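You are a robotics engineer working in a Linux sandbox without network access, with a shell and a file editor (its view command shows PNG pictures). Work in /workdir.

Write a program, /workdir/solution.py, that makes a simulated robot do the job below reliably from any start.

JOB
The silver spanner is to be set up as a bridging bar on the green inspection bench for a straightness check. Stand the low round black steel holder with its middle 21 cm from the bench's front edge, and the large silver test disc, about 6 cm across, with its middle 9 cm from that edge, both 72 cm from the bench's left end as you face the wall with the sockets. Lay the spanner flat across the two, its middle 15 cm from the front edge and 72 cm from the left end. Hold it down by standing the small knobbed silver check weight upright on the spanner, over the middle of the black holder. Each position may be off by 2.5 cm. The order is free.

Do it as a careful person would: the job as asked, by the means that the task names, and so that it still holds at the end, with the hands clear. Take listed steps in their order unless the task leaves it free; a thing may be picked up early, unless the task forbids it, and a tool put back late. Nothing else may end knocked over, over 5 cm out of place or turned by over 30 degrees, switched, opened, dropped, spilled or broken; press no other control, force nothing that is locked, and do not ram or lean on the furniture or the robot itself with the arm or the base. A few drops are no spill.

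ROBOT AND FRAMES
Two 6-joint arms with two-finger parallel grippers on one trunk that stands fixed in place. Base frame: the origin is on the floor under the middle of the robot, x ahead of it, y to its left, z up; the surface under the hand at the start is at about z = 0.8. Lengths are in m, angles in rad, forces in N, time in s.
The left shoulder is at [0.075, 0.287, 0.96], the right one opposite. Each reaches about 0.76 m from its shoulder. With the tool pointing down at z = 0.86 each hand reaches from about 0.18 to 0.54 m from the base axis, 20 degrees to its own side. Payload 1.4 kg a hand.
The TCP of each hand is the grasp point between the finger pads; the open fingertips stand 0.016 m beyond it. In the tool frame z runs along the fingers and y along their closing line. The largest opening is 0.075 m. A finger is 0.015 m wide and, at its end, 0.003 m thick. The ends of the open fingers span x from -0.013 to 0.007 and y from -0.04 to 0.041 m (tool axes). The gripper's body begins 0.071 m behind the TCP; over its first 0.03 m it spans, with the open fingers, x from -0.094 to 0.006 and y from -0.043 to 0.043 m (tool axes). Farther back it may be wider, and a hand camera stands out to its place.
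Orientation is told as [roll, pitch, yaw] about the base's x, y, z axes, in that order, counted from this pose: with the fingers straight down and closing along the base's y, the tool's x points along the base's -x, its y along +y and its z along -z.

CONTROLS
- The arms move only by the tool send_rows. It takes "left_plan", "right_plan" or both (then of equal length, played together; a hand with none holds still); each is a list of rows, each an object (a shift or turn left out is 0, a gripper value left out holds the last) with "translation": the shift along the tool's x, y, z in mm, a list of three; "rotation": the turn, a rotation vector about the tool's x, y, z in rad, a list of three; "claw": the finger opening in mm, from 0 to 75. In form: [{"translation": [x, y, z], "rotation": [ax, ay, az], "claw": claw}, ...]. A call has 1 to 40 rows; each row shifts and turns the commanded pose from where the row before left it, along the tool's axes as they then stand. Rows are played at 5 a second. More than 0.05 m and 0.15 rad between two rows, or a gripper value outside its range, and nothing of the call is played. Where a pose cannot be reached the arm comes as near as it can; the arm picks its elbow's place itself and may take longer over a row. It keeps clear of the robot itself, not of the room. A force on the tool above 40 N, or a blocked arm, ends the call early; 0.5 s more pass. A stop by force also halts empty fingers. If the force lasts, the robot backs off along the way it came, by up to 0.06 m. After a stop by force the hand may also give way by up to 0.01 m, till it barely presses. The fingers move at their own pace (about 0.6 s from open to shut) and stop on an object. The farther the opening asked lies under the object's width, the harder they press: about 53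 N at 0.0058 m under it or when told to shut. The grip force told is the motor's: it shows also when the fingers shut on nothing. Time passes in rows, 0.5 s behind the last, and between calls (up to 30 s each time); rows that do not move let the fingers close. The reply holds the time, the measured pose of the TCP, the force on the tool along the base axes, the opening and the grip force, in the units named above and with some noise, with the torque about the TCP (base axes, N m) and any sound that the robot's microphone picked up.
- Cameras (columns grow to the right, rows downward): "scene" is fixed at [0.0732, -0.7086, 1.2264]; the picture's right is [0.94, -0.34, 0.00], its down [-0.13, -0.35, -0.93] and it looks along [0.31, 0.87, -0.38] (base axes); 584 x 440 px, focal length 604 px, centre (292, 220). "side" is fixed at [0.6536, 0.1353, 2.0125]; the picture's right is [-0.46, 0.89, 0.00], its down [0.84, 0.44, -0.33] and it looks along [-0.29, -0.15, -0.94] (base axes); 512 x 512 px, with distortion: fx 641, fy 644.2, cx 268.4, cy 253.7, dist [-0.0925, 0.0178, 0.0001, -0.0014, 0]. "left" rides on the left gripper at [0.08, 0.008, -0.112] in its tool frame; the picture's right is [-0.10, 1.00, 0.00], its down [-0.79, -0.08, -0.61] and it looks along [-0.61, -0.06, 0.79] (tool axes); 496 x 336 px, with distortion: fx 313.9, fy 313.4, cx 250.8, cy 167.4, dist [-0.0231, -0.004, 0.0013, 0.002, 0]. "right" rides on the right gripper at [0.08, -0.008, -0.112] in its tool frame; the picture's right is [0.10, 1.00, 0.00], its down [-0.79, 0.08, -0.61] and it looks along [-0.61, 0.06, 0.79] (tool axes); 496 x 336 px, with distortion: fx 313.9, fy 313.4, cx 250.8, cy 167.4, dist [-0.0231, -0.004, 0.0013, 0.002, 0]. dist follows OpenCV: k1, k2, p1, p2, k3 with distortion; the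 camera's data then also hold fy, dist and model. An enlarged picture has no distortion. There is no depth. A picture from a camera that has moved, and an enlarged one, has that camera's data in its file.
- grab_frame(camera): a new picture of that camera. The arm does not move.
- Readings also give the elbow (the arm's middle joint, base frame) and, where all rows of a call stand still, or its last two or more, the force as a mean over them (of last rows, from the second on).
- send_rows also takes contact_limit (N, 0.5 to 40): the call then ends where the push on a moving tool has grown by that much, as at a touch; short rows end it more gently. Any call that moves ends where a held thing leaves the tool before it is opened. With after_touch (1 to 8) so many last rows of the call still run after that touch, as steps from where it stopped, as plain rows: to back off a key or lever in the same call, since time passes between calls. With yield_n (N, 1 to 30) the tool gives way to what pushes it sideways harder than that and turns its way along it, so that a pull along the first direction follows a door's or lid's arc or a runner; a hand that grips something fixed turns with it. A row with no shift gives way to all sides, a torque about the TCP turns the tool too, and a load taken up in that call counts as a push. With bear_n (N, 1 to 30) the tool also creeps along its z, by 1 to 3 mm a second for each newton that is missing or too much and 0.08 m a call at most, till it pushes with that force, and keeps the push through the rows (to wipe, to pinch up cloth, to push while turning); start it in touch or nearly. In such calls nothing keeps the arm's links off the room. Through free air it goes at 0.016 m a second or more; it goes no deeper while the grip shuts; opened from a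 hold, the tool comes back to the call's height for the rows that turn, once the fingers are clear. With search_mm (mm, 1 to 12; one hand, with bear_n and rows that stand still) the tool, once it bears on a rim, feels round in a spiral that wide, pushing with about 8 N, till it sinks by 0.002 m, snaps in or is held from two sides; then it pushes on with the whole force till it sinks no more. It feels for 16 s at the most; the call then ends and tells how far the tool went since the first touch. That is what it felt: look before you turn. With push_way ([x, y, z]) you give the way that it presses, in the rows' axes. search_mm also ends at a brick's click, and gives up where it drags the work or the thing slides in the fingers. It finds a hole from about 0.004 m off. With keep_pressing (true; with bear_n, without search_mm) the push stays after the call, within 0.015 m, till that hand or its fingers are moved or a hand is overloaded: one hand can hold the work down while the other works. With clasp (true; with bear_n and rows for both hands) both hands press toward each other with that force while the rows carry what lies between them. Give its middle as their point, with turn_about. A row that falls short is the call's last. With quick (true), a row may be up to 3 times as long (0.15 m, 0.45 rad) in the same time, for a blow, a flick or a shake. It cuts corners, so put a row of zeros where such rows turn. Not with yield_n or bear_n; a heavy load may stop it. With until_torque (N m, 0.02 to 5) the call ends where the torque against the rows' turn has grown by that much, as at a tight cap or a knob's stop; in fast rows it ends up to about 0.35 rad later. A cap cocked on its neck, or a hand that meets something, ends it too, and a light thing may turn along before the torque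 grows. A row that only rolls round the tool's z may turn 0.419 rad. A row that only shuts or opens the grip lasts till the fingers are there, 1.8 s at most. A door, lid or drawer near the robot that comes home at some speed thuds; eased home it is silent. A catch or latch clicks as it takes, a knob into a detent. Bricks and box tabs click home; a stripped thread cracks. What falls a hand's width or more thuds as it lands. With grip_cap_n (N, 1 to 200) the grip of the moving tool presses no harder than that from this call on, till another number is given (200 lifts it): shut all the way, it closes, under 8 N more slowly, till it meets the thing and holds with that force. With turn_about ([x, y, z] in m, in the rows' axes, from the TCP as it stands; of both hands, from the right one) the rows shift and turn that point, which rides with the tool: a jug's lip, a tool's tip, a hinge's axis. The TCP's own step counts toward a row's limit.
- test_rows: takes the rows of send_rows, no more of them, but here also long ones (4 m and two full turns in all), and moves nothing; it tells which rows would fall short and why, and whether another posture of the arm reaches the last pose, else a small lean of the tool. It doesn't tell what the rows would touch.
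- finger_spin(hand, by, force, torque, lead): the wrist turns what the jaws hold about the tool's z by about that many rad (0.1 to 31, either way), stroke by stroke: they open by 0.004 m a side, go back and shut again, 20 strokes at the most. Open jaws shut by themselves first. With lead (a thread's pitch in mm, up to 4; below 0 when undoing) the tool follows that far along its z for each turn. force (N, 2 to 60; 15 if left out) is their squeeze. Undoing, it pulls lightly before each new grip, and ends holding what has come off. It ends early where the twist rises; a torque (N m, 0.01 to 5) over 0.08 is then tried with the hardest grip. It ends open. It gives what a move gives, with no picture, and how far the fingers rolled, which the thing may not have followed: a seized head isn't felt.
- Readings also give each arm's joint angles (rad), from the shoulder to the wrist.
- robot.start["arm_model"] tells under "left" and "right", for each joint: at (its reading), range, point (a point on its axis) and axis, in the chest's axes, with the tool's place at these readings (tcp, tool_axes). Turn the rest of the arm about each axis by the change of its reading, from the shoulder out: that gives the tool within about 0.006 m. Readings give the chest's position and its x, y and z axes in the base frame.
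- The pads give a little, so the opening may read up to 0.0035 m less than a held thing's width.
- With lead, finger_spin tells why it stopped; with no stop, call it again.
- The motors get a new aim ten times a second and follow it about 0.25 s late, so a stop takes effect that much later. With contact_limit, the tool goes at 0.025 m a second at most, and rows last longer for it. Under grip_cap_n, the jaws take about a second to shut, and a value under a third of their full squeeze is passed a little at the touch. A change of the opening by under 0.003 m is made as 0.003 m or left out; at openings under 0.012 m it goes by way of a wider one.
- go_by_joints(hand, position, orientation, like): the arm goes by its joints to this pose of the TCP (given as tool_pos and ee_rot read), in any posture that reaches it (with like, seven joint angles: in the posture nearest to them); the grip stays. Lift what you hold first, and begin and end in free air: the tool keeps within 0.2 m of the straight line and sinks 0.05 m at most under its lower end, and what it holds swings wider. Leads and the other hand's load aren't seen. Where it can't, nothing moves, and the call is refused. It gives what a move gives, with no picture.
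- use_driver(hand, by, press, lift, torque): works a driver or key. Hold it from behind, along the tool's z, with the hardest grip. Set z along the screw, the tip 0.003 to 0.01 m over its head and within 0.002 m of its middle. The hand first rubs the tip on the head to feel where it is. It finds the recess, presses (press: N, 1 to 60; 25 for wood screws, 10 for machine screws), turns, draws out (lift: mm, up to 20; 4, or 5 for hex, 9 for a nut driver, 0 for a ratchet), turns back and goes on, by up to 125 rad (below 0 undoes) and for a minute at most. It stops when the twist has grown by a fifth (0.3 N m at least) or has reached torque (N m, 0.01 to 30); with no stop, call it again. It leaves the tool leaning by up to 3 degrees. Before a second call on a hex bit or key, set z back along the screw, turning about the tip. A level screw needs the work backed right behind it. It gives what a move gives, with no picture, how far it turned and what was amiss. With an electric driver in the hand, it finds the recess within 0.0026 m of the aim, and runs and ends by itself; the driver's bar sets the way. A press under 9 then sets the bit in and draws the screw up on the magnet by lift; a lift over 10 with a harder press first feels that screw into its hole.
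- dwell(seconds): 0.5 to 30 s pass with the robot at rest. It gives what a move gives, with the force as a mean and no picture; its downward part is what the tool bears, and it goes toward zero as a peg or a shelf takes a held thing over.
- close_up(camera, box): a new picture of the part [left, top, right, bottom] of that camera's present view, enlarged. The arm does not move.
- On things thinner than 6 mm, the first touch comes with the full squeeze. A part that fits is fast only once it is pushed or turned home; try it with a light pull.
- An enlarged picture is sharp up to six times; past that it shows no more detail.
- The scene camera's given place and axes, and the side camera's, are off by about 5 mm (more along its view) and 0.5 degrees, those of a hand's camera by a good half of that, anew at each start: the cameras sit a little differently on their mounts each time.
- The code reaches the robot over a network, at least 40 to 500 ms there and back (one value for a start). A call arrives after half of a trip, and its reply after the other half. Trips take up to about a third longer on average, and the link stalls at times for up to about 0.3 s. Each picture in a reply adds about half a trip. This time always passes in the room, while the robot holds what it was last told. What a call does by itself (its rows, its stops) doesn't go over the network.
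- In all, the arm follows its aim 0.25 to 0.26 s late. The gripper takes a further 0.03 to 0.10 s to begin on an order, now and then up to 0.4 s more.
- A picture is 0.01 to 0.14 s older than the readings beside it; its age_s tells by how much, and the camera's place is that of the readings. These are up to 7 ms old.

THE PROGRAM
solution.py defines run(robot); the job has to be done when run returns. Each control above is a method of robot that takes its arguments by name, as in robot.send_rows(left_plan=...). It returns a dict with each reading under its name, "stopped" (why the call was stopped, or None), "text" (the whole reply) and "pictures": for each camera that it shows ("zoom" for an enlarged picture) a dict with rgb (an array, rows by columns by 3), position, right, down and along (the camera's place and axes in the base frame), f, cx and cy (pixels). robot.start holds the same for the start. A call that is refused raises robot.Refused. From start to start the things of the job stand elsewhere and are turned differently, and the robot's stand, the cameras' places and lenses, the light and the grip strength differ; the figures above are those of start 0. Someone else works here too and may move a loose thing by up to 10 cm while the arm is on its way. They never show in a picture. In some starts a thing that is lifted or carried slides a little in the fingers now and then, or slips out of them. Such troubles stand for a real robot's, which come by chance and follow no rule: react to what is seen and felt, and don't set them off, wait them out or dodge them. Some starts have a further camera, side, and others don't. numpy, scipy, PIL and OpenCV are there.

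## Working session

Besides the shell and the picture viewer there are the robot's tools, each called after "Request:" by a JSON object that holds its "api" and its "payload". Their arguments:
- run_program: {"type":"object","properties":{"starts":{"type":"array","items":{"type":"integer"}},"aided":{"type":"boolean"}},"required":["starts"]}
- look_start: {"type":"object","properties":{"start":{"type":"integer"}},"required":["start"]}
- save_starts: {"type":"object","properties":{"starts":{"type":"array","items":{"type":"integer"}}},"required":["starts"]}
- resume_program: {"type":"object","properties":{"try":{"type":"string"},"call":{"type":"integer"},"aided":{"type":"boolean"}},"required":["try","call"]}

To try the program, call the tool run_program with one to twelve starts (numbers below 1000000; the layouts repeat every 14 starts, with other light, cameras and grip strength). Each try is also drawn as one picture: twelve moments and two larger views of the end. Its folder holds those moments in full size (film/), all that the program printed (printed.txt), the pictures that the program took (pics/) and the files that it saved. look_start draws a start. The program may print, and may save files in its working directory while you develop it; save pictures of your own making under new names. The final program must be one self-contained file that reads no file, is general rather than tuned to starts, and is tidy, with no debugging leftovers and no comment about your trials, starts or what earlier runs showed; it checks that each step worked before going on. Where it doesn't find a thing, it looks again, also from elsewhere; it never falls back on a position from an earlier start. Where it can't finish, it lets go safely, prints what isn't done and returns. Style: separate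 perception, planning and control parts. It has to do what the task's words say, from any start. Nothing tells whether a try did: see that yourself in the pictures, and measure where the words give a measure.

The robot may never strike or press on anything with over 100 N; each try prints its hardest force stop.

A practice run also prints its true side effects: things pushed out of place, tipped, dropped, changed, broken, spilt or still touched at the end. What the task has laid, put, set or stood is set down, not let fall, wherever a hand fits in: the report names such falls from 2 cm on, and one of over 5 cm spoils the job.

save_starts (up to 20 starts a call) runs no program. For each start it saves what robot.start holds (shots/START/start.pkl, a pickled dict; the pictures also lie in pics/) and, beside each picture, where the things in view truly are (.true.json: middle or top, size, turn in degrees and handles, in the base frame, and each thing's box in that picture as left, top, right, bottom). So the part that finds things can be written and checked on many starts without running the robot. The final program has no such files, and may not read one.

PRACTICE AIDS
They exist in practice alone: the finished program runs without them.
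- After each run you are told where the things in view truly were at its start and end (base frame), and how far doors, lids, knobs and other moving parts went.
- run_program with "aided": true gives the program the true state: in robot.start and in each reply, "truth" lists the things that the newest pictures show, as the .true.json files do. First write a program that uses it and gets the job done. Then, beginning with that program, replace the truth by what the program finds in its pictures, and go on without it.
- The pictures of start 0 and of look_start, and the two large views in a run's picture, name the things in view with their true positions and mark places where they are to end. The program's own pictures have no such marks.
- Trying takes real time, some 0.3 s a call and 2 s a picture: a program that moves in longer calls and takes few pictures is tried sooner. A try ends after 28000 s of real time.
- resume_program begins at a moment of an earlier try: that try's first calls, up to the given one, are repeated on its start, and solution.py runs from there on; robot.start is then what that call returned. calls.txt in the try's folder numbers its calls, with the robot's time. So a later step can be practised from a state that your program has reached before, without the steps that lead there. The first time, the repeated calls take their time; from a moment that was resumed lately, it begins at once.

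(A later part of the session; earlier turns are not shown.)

View /workdir/runs/028_start114/film.png

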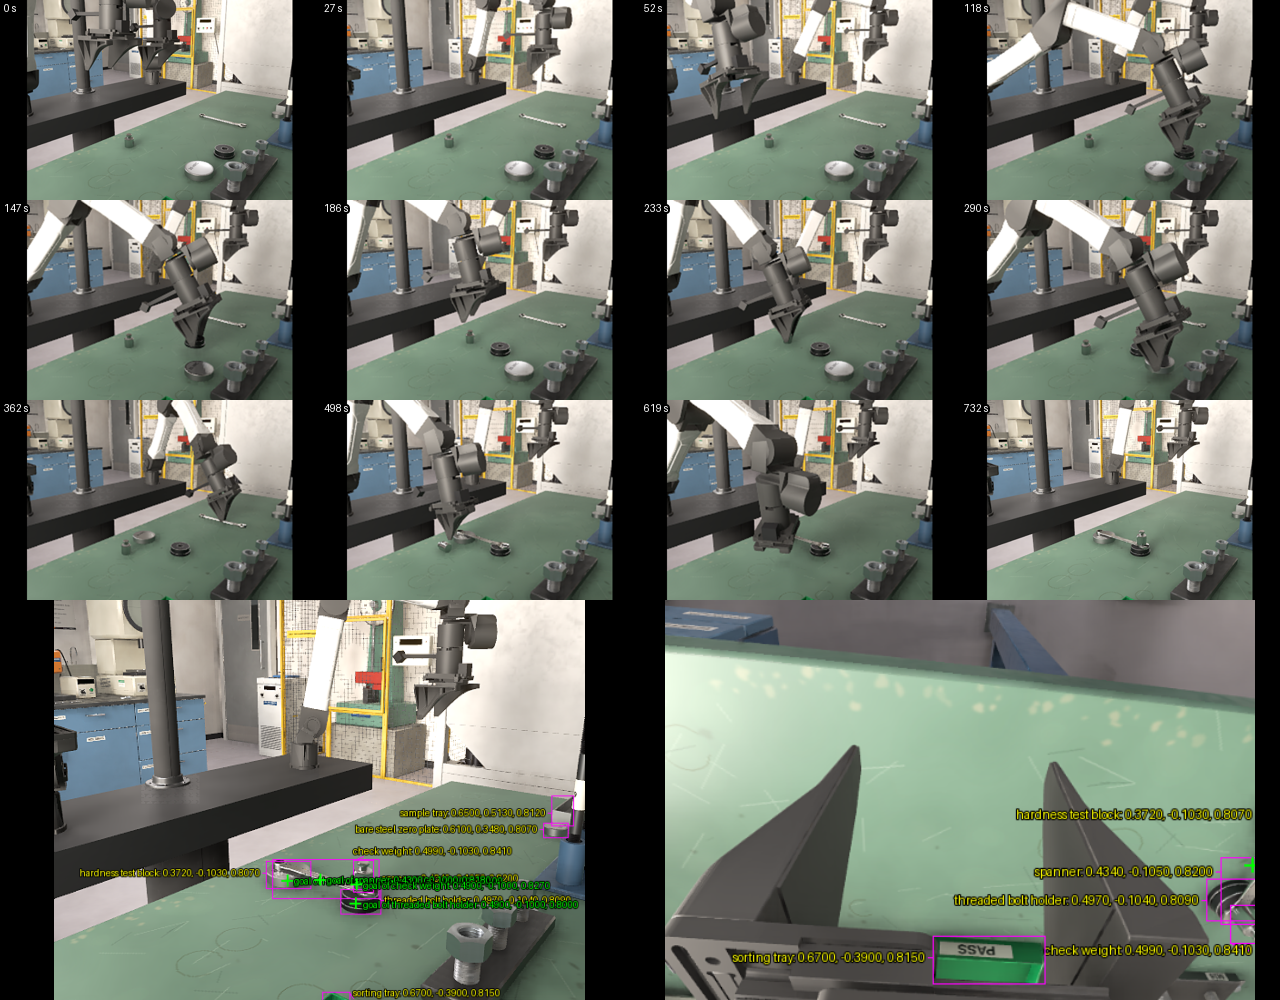

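Request:
{"api": "run_program", "payload": {"starts": [121,122,123,124,125,126,127], "aided": false}}

```text
start 121: the program ran to its end; ended at 349 s after 261 calls; force stops 0; side effects: none; picture: runs/029_start121/film.png
truly, at the start (base frame, m): threaded bolt holder middle [0.493, 0.012, 0.809], turned -142.0 degrees; inspection bench front top [0.37, -0.05, 0.8], turned -90.0 degrees; hardness test block middle [0.57, -0.205, 0.807], turned 179.0 degrees; spanner middle [0.341, 0.181, 0.804], turned 0.0 degrees; check weight middle [0.287, -0.146, 0.818], turned 106.0 degrees; m-sixteen gauged nut middle [0.63, 0.005, 0.853], turned -90.0 degrees; m-twenty-four gauged nut middle [0.63, -0.145, 0.855], turned -90.0 degrees; m-twenty gauged nut middle [0.63, -0.07, 0.854], turned -90.0 degrees; m-sixteen test stud middle [0.68, 0.14, 0.933], turned -90.0 degrees; m-sixteen test stud middle [0.68, 0.21, 0.933], turned -90.0 degrees; m-sixteen test stud middle [0.68, 0.28, 0.933], turned -90.0 degrees; stud rack middle [0.68, 0.21, 0.834], turned -90.0 degrees; sorting tray middle [0.62, -0.34, 0.815], turned -90.0 degrees
truly, at the end (base frame, m): threaded bolt holder middle [0.442, -0.051, 0.809], turned -151.0 degrees; inspection bench front top [0.37, -0.05, 0.8], turned -90.0 degrees; hardness test block middle [0.32, -0.049, 0.807], turned -72.0 degrees; spanner middle [0.377, -0.052, 0.82], turned 0.0 degrees; check weight middle [0.442, -0.052, 0.841], turned 91.0 degrees; m-sixteen hex bolt middle [0.62, -0.53, 0.813], turned -170.0 degrees; sorting tray middle [0.62, -0.53, 0.815], turned -90.0 degrees; sorting tray middle [0.62, -0.34, 0.815], turned -90.0 degrees; m-twelve hex bolt middle [0.62, -0.655, 0.808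], turned -96.0 degrees; m-twelve hex bolt middle [0.585, -0.697, 0.808], turned 97.0 degrees
truly, parts that move: demagnetiser power switch turns from 0 (shut) to 90 (open) degrees: 0 at the start, 0 to 0 on the way, 0 at the end; torque checker power switch turns from 0 (shut) to 90 (open) degrees: 0 at the start, 0 to 0 on the way, 0 at the end; coating thickness gauge zero button slides from 0 (shut) to 4 (open) mm: -0 at the start, -0 to -0 on the way, -0 at the end; coating thickness gauge power switch turns from 0 (shut) to 90 (open) degrees: 0 at the start, 0 to 0 on the way, 0 at the end; torque checker clear button slides from 0 (shut) to 4 (open) mm: -0 at the start, -0 to -0 on the way, -0 at the end
The bridging bar is set up.

start 122: the program ran to its end; ended at 337 s after 288 calls; force stops 0; side effects: none; picture: runs/029_start122/film.png
truly, at the start (base frame, m): threaded bolt holder middle [0.59, 0.043, 0.809], turned 77.0 degrees; inspection bench front top [0.42, -0.05, 0.8], turned -90.0 degrees; hardness test block middle [0.584, -0.12, 0.807], turned 44.0 degrees; spanner middle [0.447, 0.086, 0.804], turned 0.0 degrees; check weight middle [0.327, -0.181, 0.818], turned 114.0 degrees; bare steel zero plate middle [0.61, 0.395, 0.807], turned -83.0 degrees; m-sixteen hex nut middle [0.622, 0.498, 0.81], turned -67.0 degrees; m-sixteen hex nut middle [0.622, 0.56, 0.81], turned -54.0 degrees; m-twenty-four gauged nut middle [0.68, -0.145, 0.855], turned -90.0 degrees; sample tray middle [0.65, 0.56, 0.812], turned -90.0 degrees; m-twenty gauged nut middle [0.68, -0.07, 0.854], turned -90.0 degrees; m-sixteen test stud middle [0.69, 0.31, 0.933], turned -90.0 degrees
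truly, at the end (base frame, m): threaded bolt holder middle [0.494, -0.053, 0.809], turned 63.0 degrees; inspection bench front top [0.42, -0.05, 0.8], turned -90.0 degrees; hardness test block middle [0.37, -0.053, 0.807], turned 61.0 degrees; spanner middle [0.427, -0.053, 0.82], turned 0.0 degrees; check weight middle [0.491, -0.052, 0.841], turned 120.0 degrees; torque wrench head middle [0.35, -0.756, 0.807], turned to 0.0 degrees (shut 0.0, open 14.0); m-sixteen hex nut middle [0.622, 0.498, 0.81], turned -67.0 degrees; m-sixteen hex nut middle [0.622, 0.56, 0.81], turned -54.0 degrees; bare steel zero plate middle [0.61, 0.395, 0.807], turned -83.0 degrees; m-sixteen hex nut middle [0.622, 0.622, 0.81], turned -38.0 degrees; sample tray middle [0.65, 0.56, 0.812], turned -90.0 degrees; m-sixteen hex bolt middle [0.67, -0.53, 0.813], turned -170.0 degrees; m-sixteen hex nut middle [0.678, 0.498, 0.81], turned -55.0 degrees; sorting tray middle [0.67, -0.53, 0.815], turned -90.0 degrees; m-sixteen hex nut middle [0.678, 0.56, 0.81], turned -67.0 degrees
truly, parts that move: torque wrench head turns from 0 (shut) to 14 (open) degrees: 0 at the start, 0 to 0 on the way, 0 at the end; coating thickness gauge power switch turns from 0 (shut) to 90 (open) degrees: 0 at the start, 0 to 0 on the way, 0 at the end; coating thickness gauge zero button slides from 0 (shut) to 4 (open) mm: -0 at the start, -0 to -0 on the way, -0 at the end; torque checker power switch turns from 0 (shut) to 90 (open) degrees: 0 at the start, 0 to 0 on the way, 0 at the end; torque checker clear button slides from 0 (shut) to 4 (open) mm: -0 at the start, -0 to -0 on the way, -0 at the end
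the right arm did not finish a move: stopped in row 4 (right hand): the held thing left the tool; the commanded pose is now the measured one; looking again
The bridging bar is set up.

start 123: the program ran to its end; ended at 303 s after 275 calls; force stops 0; side effects: none; picture: runs/029_start123/film.png
truly, at the start (base frame, m): threaded bolt holder middle [0.576, 0.012, 0.809], turned -169.0 degrees; inspection bench front top [0.42, -0.05, 0.8], turned -90.0 degrees; hardness test block middle [0.603, -0.1, 0.807], turned -2.0 degrees; spanner middle [0.385, 0.271, 0.804], turned 0.0 degrees; check weight middle [0.315, -0.154, 0.818], turned 134.0 degrees; bare steel zero plate middle [0.61, 0.394, 0.807], turned -83.0 degrees; m-twenty-four gauged nut middle [0.68, -0.145, 0.855], turned -90.0 degrees; m-sixteen hex nut middle [0.622, 0.497, 0.81], turned -67.0 degrees; m-twenty gauged nut middle [0.68, -0.07, 0.854], turned -90.0 degrees; m-sixteen hex nut middle [0.622, 0.559, 0.81], turned -54.0 degrees; m-sixteen gauged nut middle [0.68, 0.005, 0.853], turned -90.0 degrees; m-sixteen hex nut middle [0.622, 0.621, 0.81], turned -38.0 degrees; sample tray middle [0.65, 0.559, 0.812], turned -90.0 degrees
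truly, at the end (base frame, m): threaded bolt holder middle [0.497, -0.056, 0.809], turned -172.0 degrees; inspection bench front top [0.42, -0.05, 0.8], turned -90.0 degrees; hardness test block middle [0.373, -0.052, 0.807], turned 16.0 degrees; spanner middle [0.431, -0.054, 0.82], turned -1.0 degrees; check weight middle [0.497, -0.052, 0.841], turned 133.0 degrees; m-sixteen hex nut middle [0.622, 0.497, 0.81], turned -67.0 degrees; m-sixteen hex nut middle [0.622, 0.559, 0.81], turned -54.0 degrees; bare steel zero plate middle [0.61, 0.394, 0.807], turned -83.0 degrees; m-sixteen hex nut middle [0.622, 0.621, 0.81], turned -38.0 degrees; sample tray middle [0.65, 0.559, 0.812], turned -90.0 degrees; m-sixteen hex bolt middle [0.67, -0.53, 0.813], turned -170.0 degrees; sorting tray middle [0.67, -0.53, 0.815], turned -90.0 degrees; sorting tray middle [0.67, -0.34, 0.815], turned -90.0 degrees; m-sixteen hex nut middle [0.678, 0.497, 0.81], turned -55.0 degrees
truly, parts that move: coating thickness gauge power switch turns from 0 (shut) to 90 (open) degrees: 0 at the start, 0 to 0 on the way, 0 at the end; coating thickness gauge zero button slides from 0 (shut) to 4 (open) mm: -0 at the start, -0 to -0 on the way, -0 at the end; torque checker power switch turns from 0 (shut) to 90 (open) degrees: 0 at the start, 0 to 0 on the way, 0 at the end; torque checker clear button slides from 0 (shut) to 4 (open) mm: -0 at the start, -0 to -0 on the way, -0 at the end
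The bridging bar is set up.

start 124: the program ran to its end; ended at 345 s after 267 calls; force stops 0; side effects: none; picture: runs/029_start124/film.png
truly, at the start (base frame, m): threaded bolt holder middle [0.616, 0.066, 0.809], turned -81.0 degrees; inspection bench front top [0.47, 0.0, 0.8], turned -90.0 degrees; hardness test block middle [0.607, -0.102, 0.807], turned 66.0 degrees; spanner middle [0.462, 0.132, 0.804], turned 0.0 degrees; check weight middle [0.399, -0.159, 0.818], turned 67.0 degrees; m-twenty-four gauged nut middle [0.73, -0.095, 0.855], turned -90.0 degrees
truly, at the end (base frame, m): threaded bolt holder middle [0.544, -0.006, 0.809], turned -91.0 degrees; inspection bench front top [0.47, 0.0, 0.8], turned -90.0 degrees; hardness test block middle [0.419, -0.002, 0.807], turned 85.0 degrees; spanner middle [0.481, -0.007, 0.82], turned -2.0 degrees; check weight middle [0.545, -0.008, 0.841], turned 76.0 degrees; torque wrench head middle [0.4, -0.706, 0.807], turned to 0.0 degrees (shut 0.0, open 14.0); bare steel zero plate middle [0.66, 0.451, 0.807], turned -83.0 degrees; m-sixteen hex nut middle [0.672, 0.554, 0.81], turned -67.0 degrees
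truly, parts that move: torque wrench head turns from 0 (shut) to 14 (open) degrees: 0 at the start, 0 to 0 on the way, 0 at the end; coating thickness gauge power switch turns from 0 (shut) to 90 (open) degrees: 0 at the start, 0 to 0 on the way, 0 at the end; coating thickness gauge zero button slides from 0 (shut) to 4 (open) mm: -0 at the start, -0 to -0 on the way, -0 at the end; torque checker power switch turns from 0 (shut) to 90 (open) degrees: 0 at the start, 0 to 0 on the way, 0 at the end; demagnetiser power switch turns from 0 (shut) to 90 (open) degrees: 0 at the start, 0 to 0 on the way, 0 at the end; torque checker hexagon turns from 0 (shut) to 12 (open) degrees: 0 at the start, 0 to 0 on the way, 0 at the end
The bridging bar is set up.

start 125: the program ran to its end; ended at 319 s after 272 calls; force stops 0; side effects: none; picture: runs/029_start125/film.png
truly, at the start (base frame, m): threaded bolt holder middle [0.573, -0.057, 0.809], turned -121.0 degrees; inspection bench front top [0.42, -0.1, 0.8], turned -90.0 degrees; hardness test block middle [0.546, -0.199, 0.807], turned -101.0 degrees; spanner middle [0.48, 0.057, 0.804], turned 0.0 degrees; check weight middle [0.388, -0.273, 0.818], turned 43.0 degrees; m-twenty-four gauged nut middle [0.68, -0.195, 0.855], turned -90.0 degrees; m-twenty gauged nut middle [0.68, -0.12, 0.854], turned -90.0 degrees; sorting tray middle [0.67, -0.39, 0.815], turned -90.0 degrees; m-sixteen gauged nut middle [0.68, -0.045, 0.853], turned -90.0 degrees
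truly, at the end (base frame, m): threaded bolt holder middle [0.494, -0.105, 0.809], turned -124.0 degrees; inspection bench front top [0.42, -0.1, 0.8], turned -90.0 degrees; hardness test block middle [0.372, -0.1, 0.807], turned -90.0 degrees; spanner middle [0.43, -0.103, 0.82], turned -1.0 degrees; check weight middle [0.495, -0.104, 0.841], turned 54.0 degrees; torque wrench head middle [0.35, -0.806, 0.807], turned to 0.0 degrees (shut 0.0, open 14.0); sorting tray middle [0.67, -0.39, 0.815], turned -90.0 degrees; m-sixteen hex bolt middle [0.67, -0.58, 0.813], turned -170.0 degrees
truly, parts that move: torque wrench head turns from 0 (shut) to 14 (open) degrees: 0 at the start, 0 to 0 on the way, 0 at the end; demagnetiser power switch turns from 0 (shut) to 90 (open) degrees: 0 at the start, 0 to 0 on the way, 0 at the end; coating thickness gauge power switch turns from 0 (shut) to 90 (open) degrees: 0 at the start, 0 to 0 on the way, 0 at the end; coating thickness gauge zero button slides from 0 (shut) to 4 (open) mm: -0 at the start, -0 to -0 on the way, -0 at the end; torque checker power switch turns from 0 (shut) to 90 (open) degrees: 0 at the start, 0 to 0 on the way, 0 at the end; torque checker clear button slides from 0 (shut) to 4 (open) mm: -0 at the start, -0 to -0 on the way, -0 at the end
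the right arm did not finish a move: stopped in row 4 (right hand): the held thing left the tool; the commanded pose is now the measured one; looking again
The bridging bar is set up.

start 126: the program ran to its end; ended at 326 s after 262 calls; force stops 0; side effects: none; picture: runs/029_start126/film.png
truly, at the start (base frame, m): threaded bolt holder middle [0.573, -0.055, 0.809], turned -36.0 degrees; inspection bench front top [0.37, -0.05, 0.8], turned -90.0 degrees; hardness test block middle [0.496, -0.141, 0.807], turned -96.0 degrees; spanner middle [0.475, 0.092, 0.804], turned 0.0 degrees; check weight middle [0.369, -0.214, 0.818], turned 127.0 degrees; m-twenty-four gauged nut middle [0.63, -0.145, 0.855], turned -90.0 degrees; sorting tray middle [0.62, -0.34, 0.815], turned -90.0 degrees; m-sixteen test stud middle [0.64, 0.113, 0.933], turned -90.0 degrees; m-twenty gauged nut middle [0.63, -0.07, 0.854], turned -90.0 degrees; m-sixteen gauged nut middle [0.63, 0.005, 0.853], turned -90.0 degrees; m-sixteen test stud middle [0.64, 0.183, 0.933], turned -90.0 degrees; m-sixteen test stud middle [0.64, 0.253, 0.933], turned -90.0 degrees; stud rack middle [0.64, 0.183, 0.834], turned -90.0 degrees; bare steel zero plate middle [0.56, 0.338, 0.807], turned -83.0 degrees
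truly, at the end (base frame, m): threaded bolt holder middle [0.447, -0.048, 0.809], turned -27.0 degrees; inspection bench front top [0.37, -0.05, 0.8], turned -90.0 degrees; hardness test block middle [0.319, -0.05, 0.807], turned -72.0 degrees; spanner middle [0.382, -0.049, 0.82], turned 2.0 degrees; check weight middle [0.446, -0.045, 0.841], turned 129.0 degrees; torque wrench head middle [0.3, -0.756, 0.807], turned to 0.0 degrees (shut 0.0, open 14.0); m-sixteen hex bolt middle [0.62, -0.53, 0.813], turned -170.0 degrees; sorting tray middle [0.62, -0.53, 0.815], turned -90.0 degrees; sorting tray middle [0.62, -0.34, 0.815], turned -90.0 degrees; m-twelve hex bolt middle [0.62, -0.655, 0.808], turned -96.0 degrees; m-twelve hex bolt middle [0.585, -0.697, 0.808], turned 97.0 degrees; m-sixteen test stud middle [0.64, 0.253, 0.933], turned -90.0 degrees
truly, parts that move: torque wrench head turns from 0 (shut) to 14 (open) degrees: 0 at the start, 0 to 0 on the way, 0 at the end; demagnetiser power switch turns from 0 (shut) to 90 (open) degrees: 0 at the start, 0 to 0 on the way, 0 at the end; coating thickness gauge power switch turns from 0 (shut) to 90 (open) degrees: 0 at the start, 0 to 0 on the way, 0 at the end; coating thickness gauge zero button slides from 0 (shut) to 4 (open) mm: -0 at the start, -0 to -0 on the way, -0 at the end; torque checker power switch turns from 0 (shut) to 90 (open) degrees: 0 at the start, 0 to 0 on the way, 0 at the end
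The bridging bar is set up.

start 127: the program ran to its end; ended at 449 s after 271 calls; force stops 0; side effects: none; picture: runs/029_start127/film.png
truly, at the start (base frame, m): threaded bolt holder middle [0.571, 0.034, 0.809], turned 122.0 degrees; inspection bench front top [0.42, -0.05, 0.8], turned -90.0 degrees; hardness test block middle [0.55, -0.158, 0.807], turned -89.0 degrees; spanner middle [0.423, 0.256, 0.804], turned 0.0 degrees; check weight middle [0.348, -0.15, 0.818], turned 21.0 degrees; m-sixteen test stud middle [0.69, 0.17, 0.933], turned -90.0 degrees; m-sixteen test stud middle [0.69, 0.24, 0.933], turned -90.0 degrees; m-sixteen gauged nut middle [0.68, 0.005, 0.853], turned -90.0 degrees; m-twenty-four gauged nut middle [0.68, -0.145, 0.855], turned -90.0 degrees; m-twenty gauged nut middle [0.68, -0.07, 0.854], turned -90.0 degrees; stud rack middle [0.69, 0.24, 0.834], turned -90.0 degrees; bare steel zero plate middle [0.61, 0.395, 0.807], turned -83.0 degrees
truly, at the end (base frame, m): threaded bolt holder middle [0.496, -0.056, 0.809], turned 110.0 degrees; inspection bench front top [0.42, -0.05, 0.8], turned -90.0 degrees; hardness test block middle [0.37, -0.052, 0.807], turned -81.0 degrees; spanner middle [0.43, -0.054, 0.82], turned -1.0 degrees; check weight middle [0.497, -0.055, 0.841], turned 24.0 degrees; torque wrench head middle [0.35, -0.756, 0.807], turned to 0.0 degrees (shut 0.0, open 14.0); m-sixteen hex nut middle [0.622, 0.498, 0.81], turned -67.0 degrees; bare steel zero plate middle [0.61, 0.395, 0.807], turned -83.0 degrees; m-sixteen hex nut middle [0.622, 0.56, 0.81], turned -54.0 degrees; m-sixteen hex nut middle [0.622, 0.622, 0.81], turned -38.0 degrees; sample tray middle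 [0.65, 0.56, 0.812], turned -90.0 degrees; sorting tray middle [0.67, -0.53, 0.815], turned -90.0 degrees; sorting tray middle [0.67, -0.34, 0.815], turned -90.0 degrees
truly, parts that move: torque wrench head turns from 0 (shut) to 14 (open) degrees: 0 at the start, 0 to 0 on the way, 0 at the end; coating thickness gauge power switch turns from 0 (shut) to 90 (open) degrees: 0 at the start, 0 to 0 on the way, 0 at the end; coating thickness gauge zero button slides from 0 (shut) to 4 (open) mm: -0 at the start, -0 to -0 on the way, -0 at the end; torque checker power switch turns from 0 (shut) to 90 (open) degrees: 0 at the start, 0 to 0 on the way, 0 at the end
The bridging bar is set up.
```

```bash
cd /workdir && md5sum solution.py runs/028_start11[4-9]/solution.py runs/028_start120/solution.py runs/029_*/solution.py | cut -c1-32 | uniq -c; grep -c -i -E "pickle|truth|mishap|open\(" solution.py; tail -4 solution.py; for r in runs/028_* runs/029_*; do echo "$r: $(grep -c -E 'left the tool|not properly|has slid' $r/printed.txt) slips, $(grep -c 'not where' $r/printed.txt) moved; $(tail -1 $r/printed.txt)"; done
python3 - <<'E'
import cv2,numpy as np
ims=[cv2.imread(f'/workdir/runs/029_start{s}/film.png')[:600] for s in (122,125)]
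cv2.imwrite('/workdir/tmp/a.png',np.vstack(ims))
E
```

```text
     15 f1d8a6d272b02b53e76d3656fc3a8025
0


def run(robot):
    Job(robot).run()
runs/028_start114: 3 slips, 1 moved; The bridging bar is set up.
runs/028_start115: 0 slips, 0 moved; The bridging bar is set up.
runs/028_start116: 0 slips, 0 moved; The bridging bar is set up.
runs/028_start117: 0 slips, 1 moved; The bridging bar is set up.
runs/028_start118: 0 slips, 0 moved; The bridging bar is set up.
runs/028_start119: 0 slips, 0 moved; The bridging bar is set up.
runs/028_start120: 0 slips, 0 moved; The bridging bar is set up.
runs/029_start121: 0 slips, 0 moved; The bridging bar is set up.
runs/029_start122: 1 slips, 0 moved; The bridging bar is set up.
runs/029_start123: 0 slips, 0 moved; The bridging bar is set up.
runs/029_start124: 0 slips, 0 moved; The bridging bar is set up.
runs/029_start125: 1 slips, 0 moved; The bridging bar is set up.
runs/029_start126: 0 slips, 0 moved; The bridging bar is set up.
runs/029_start127: 0 slips, 0 moved; The bridging bar is set up.
```

View /workdir/tmp/a.png

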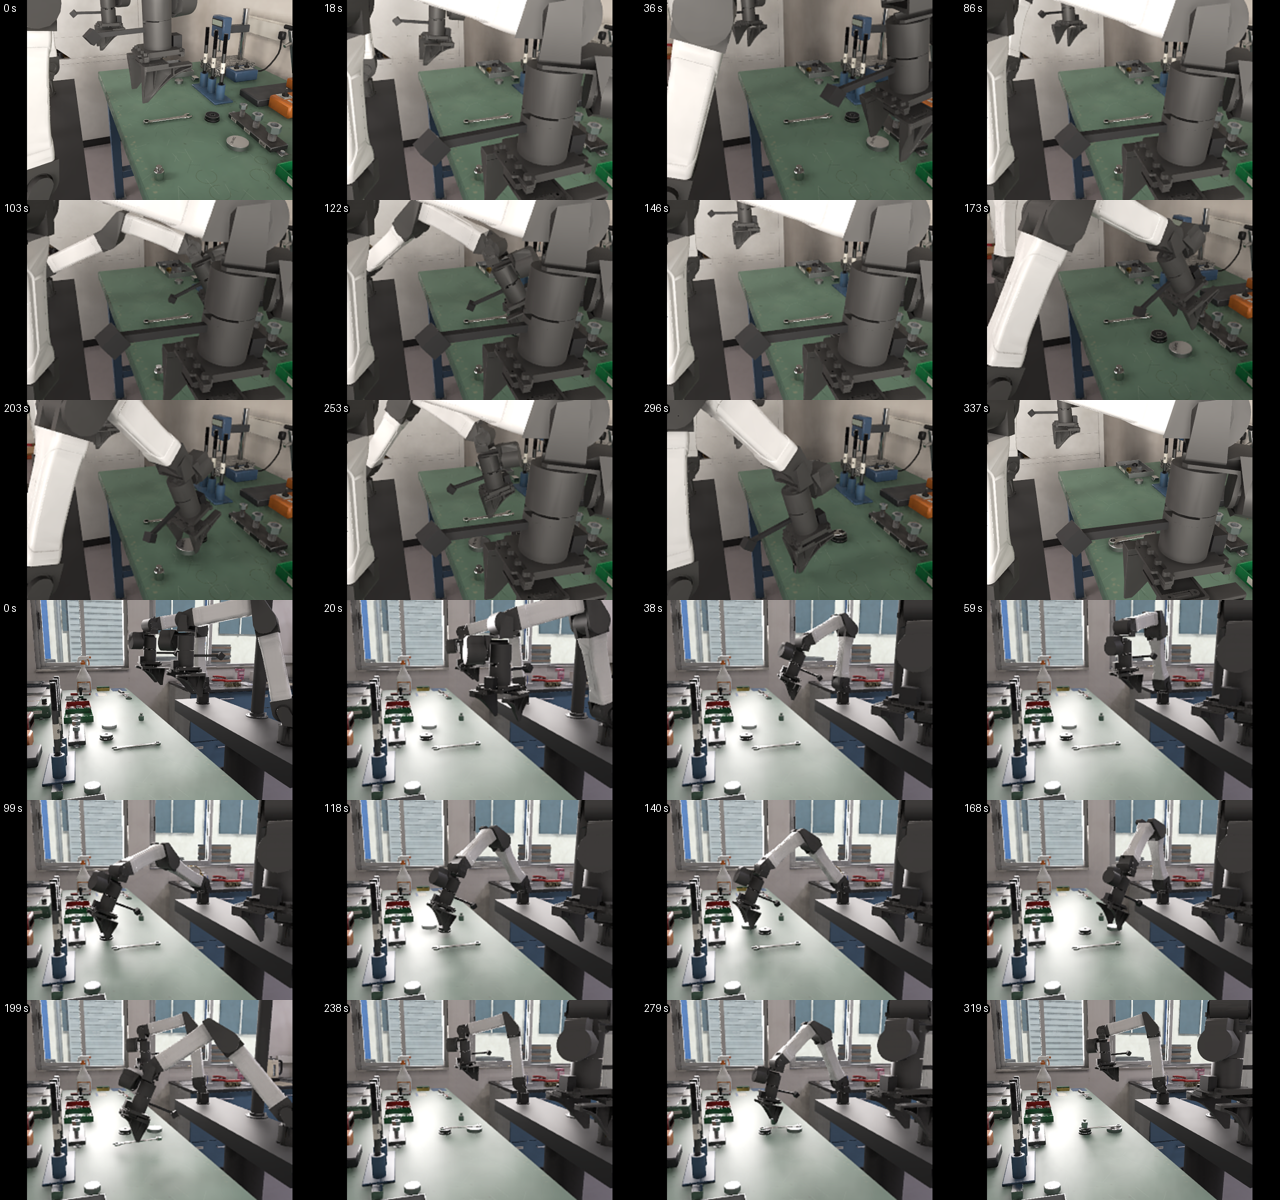

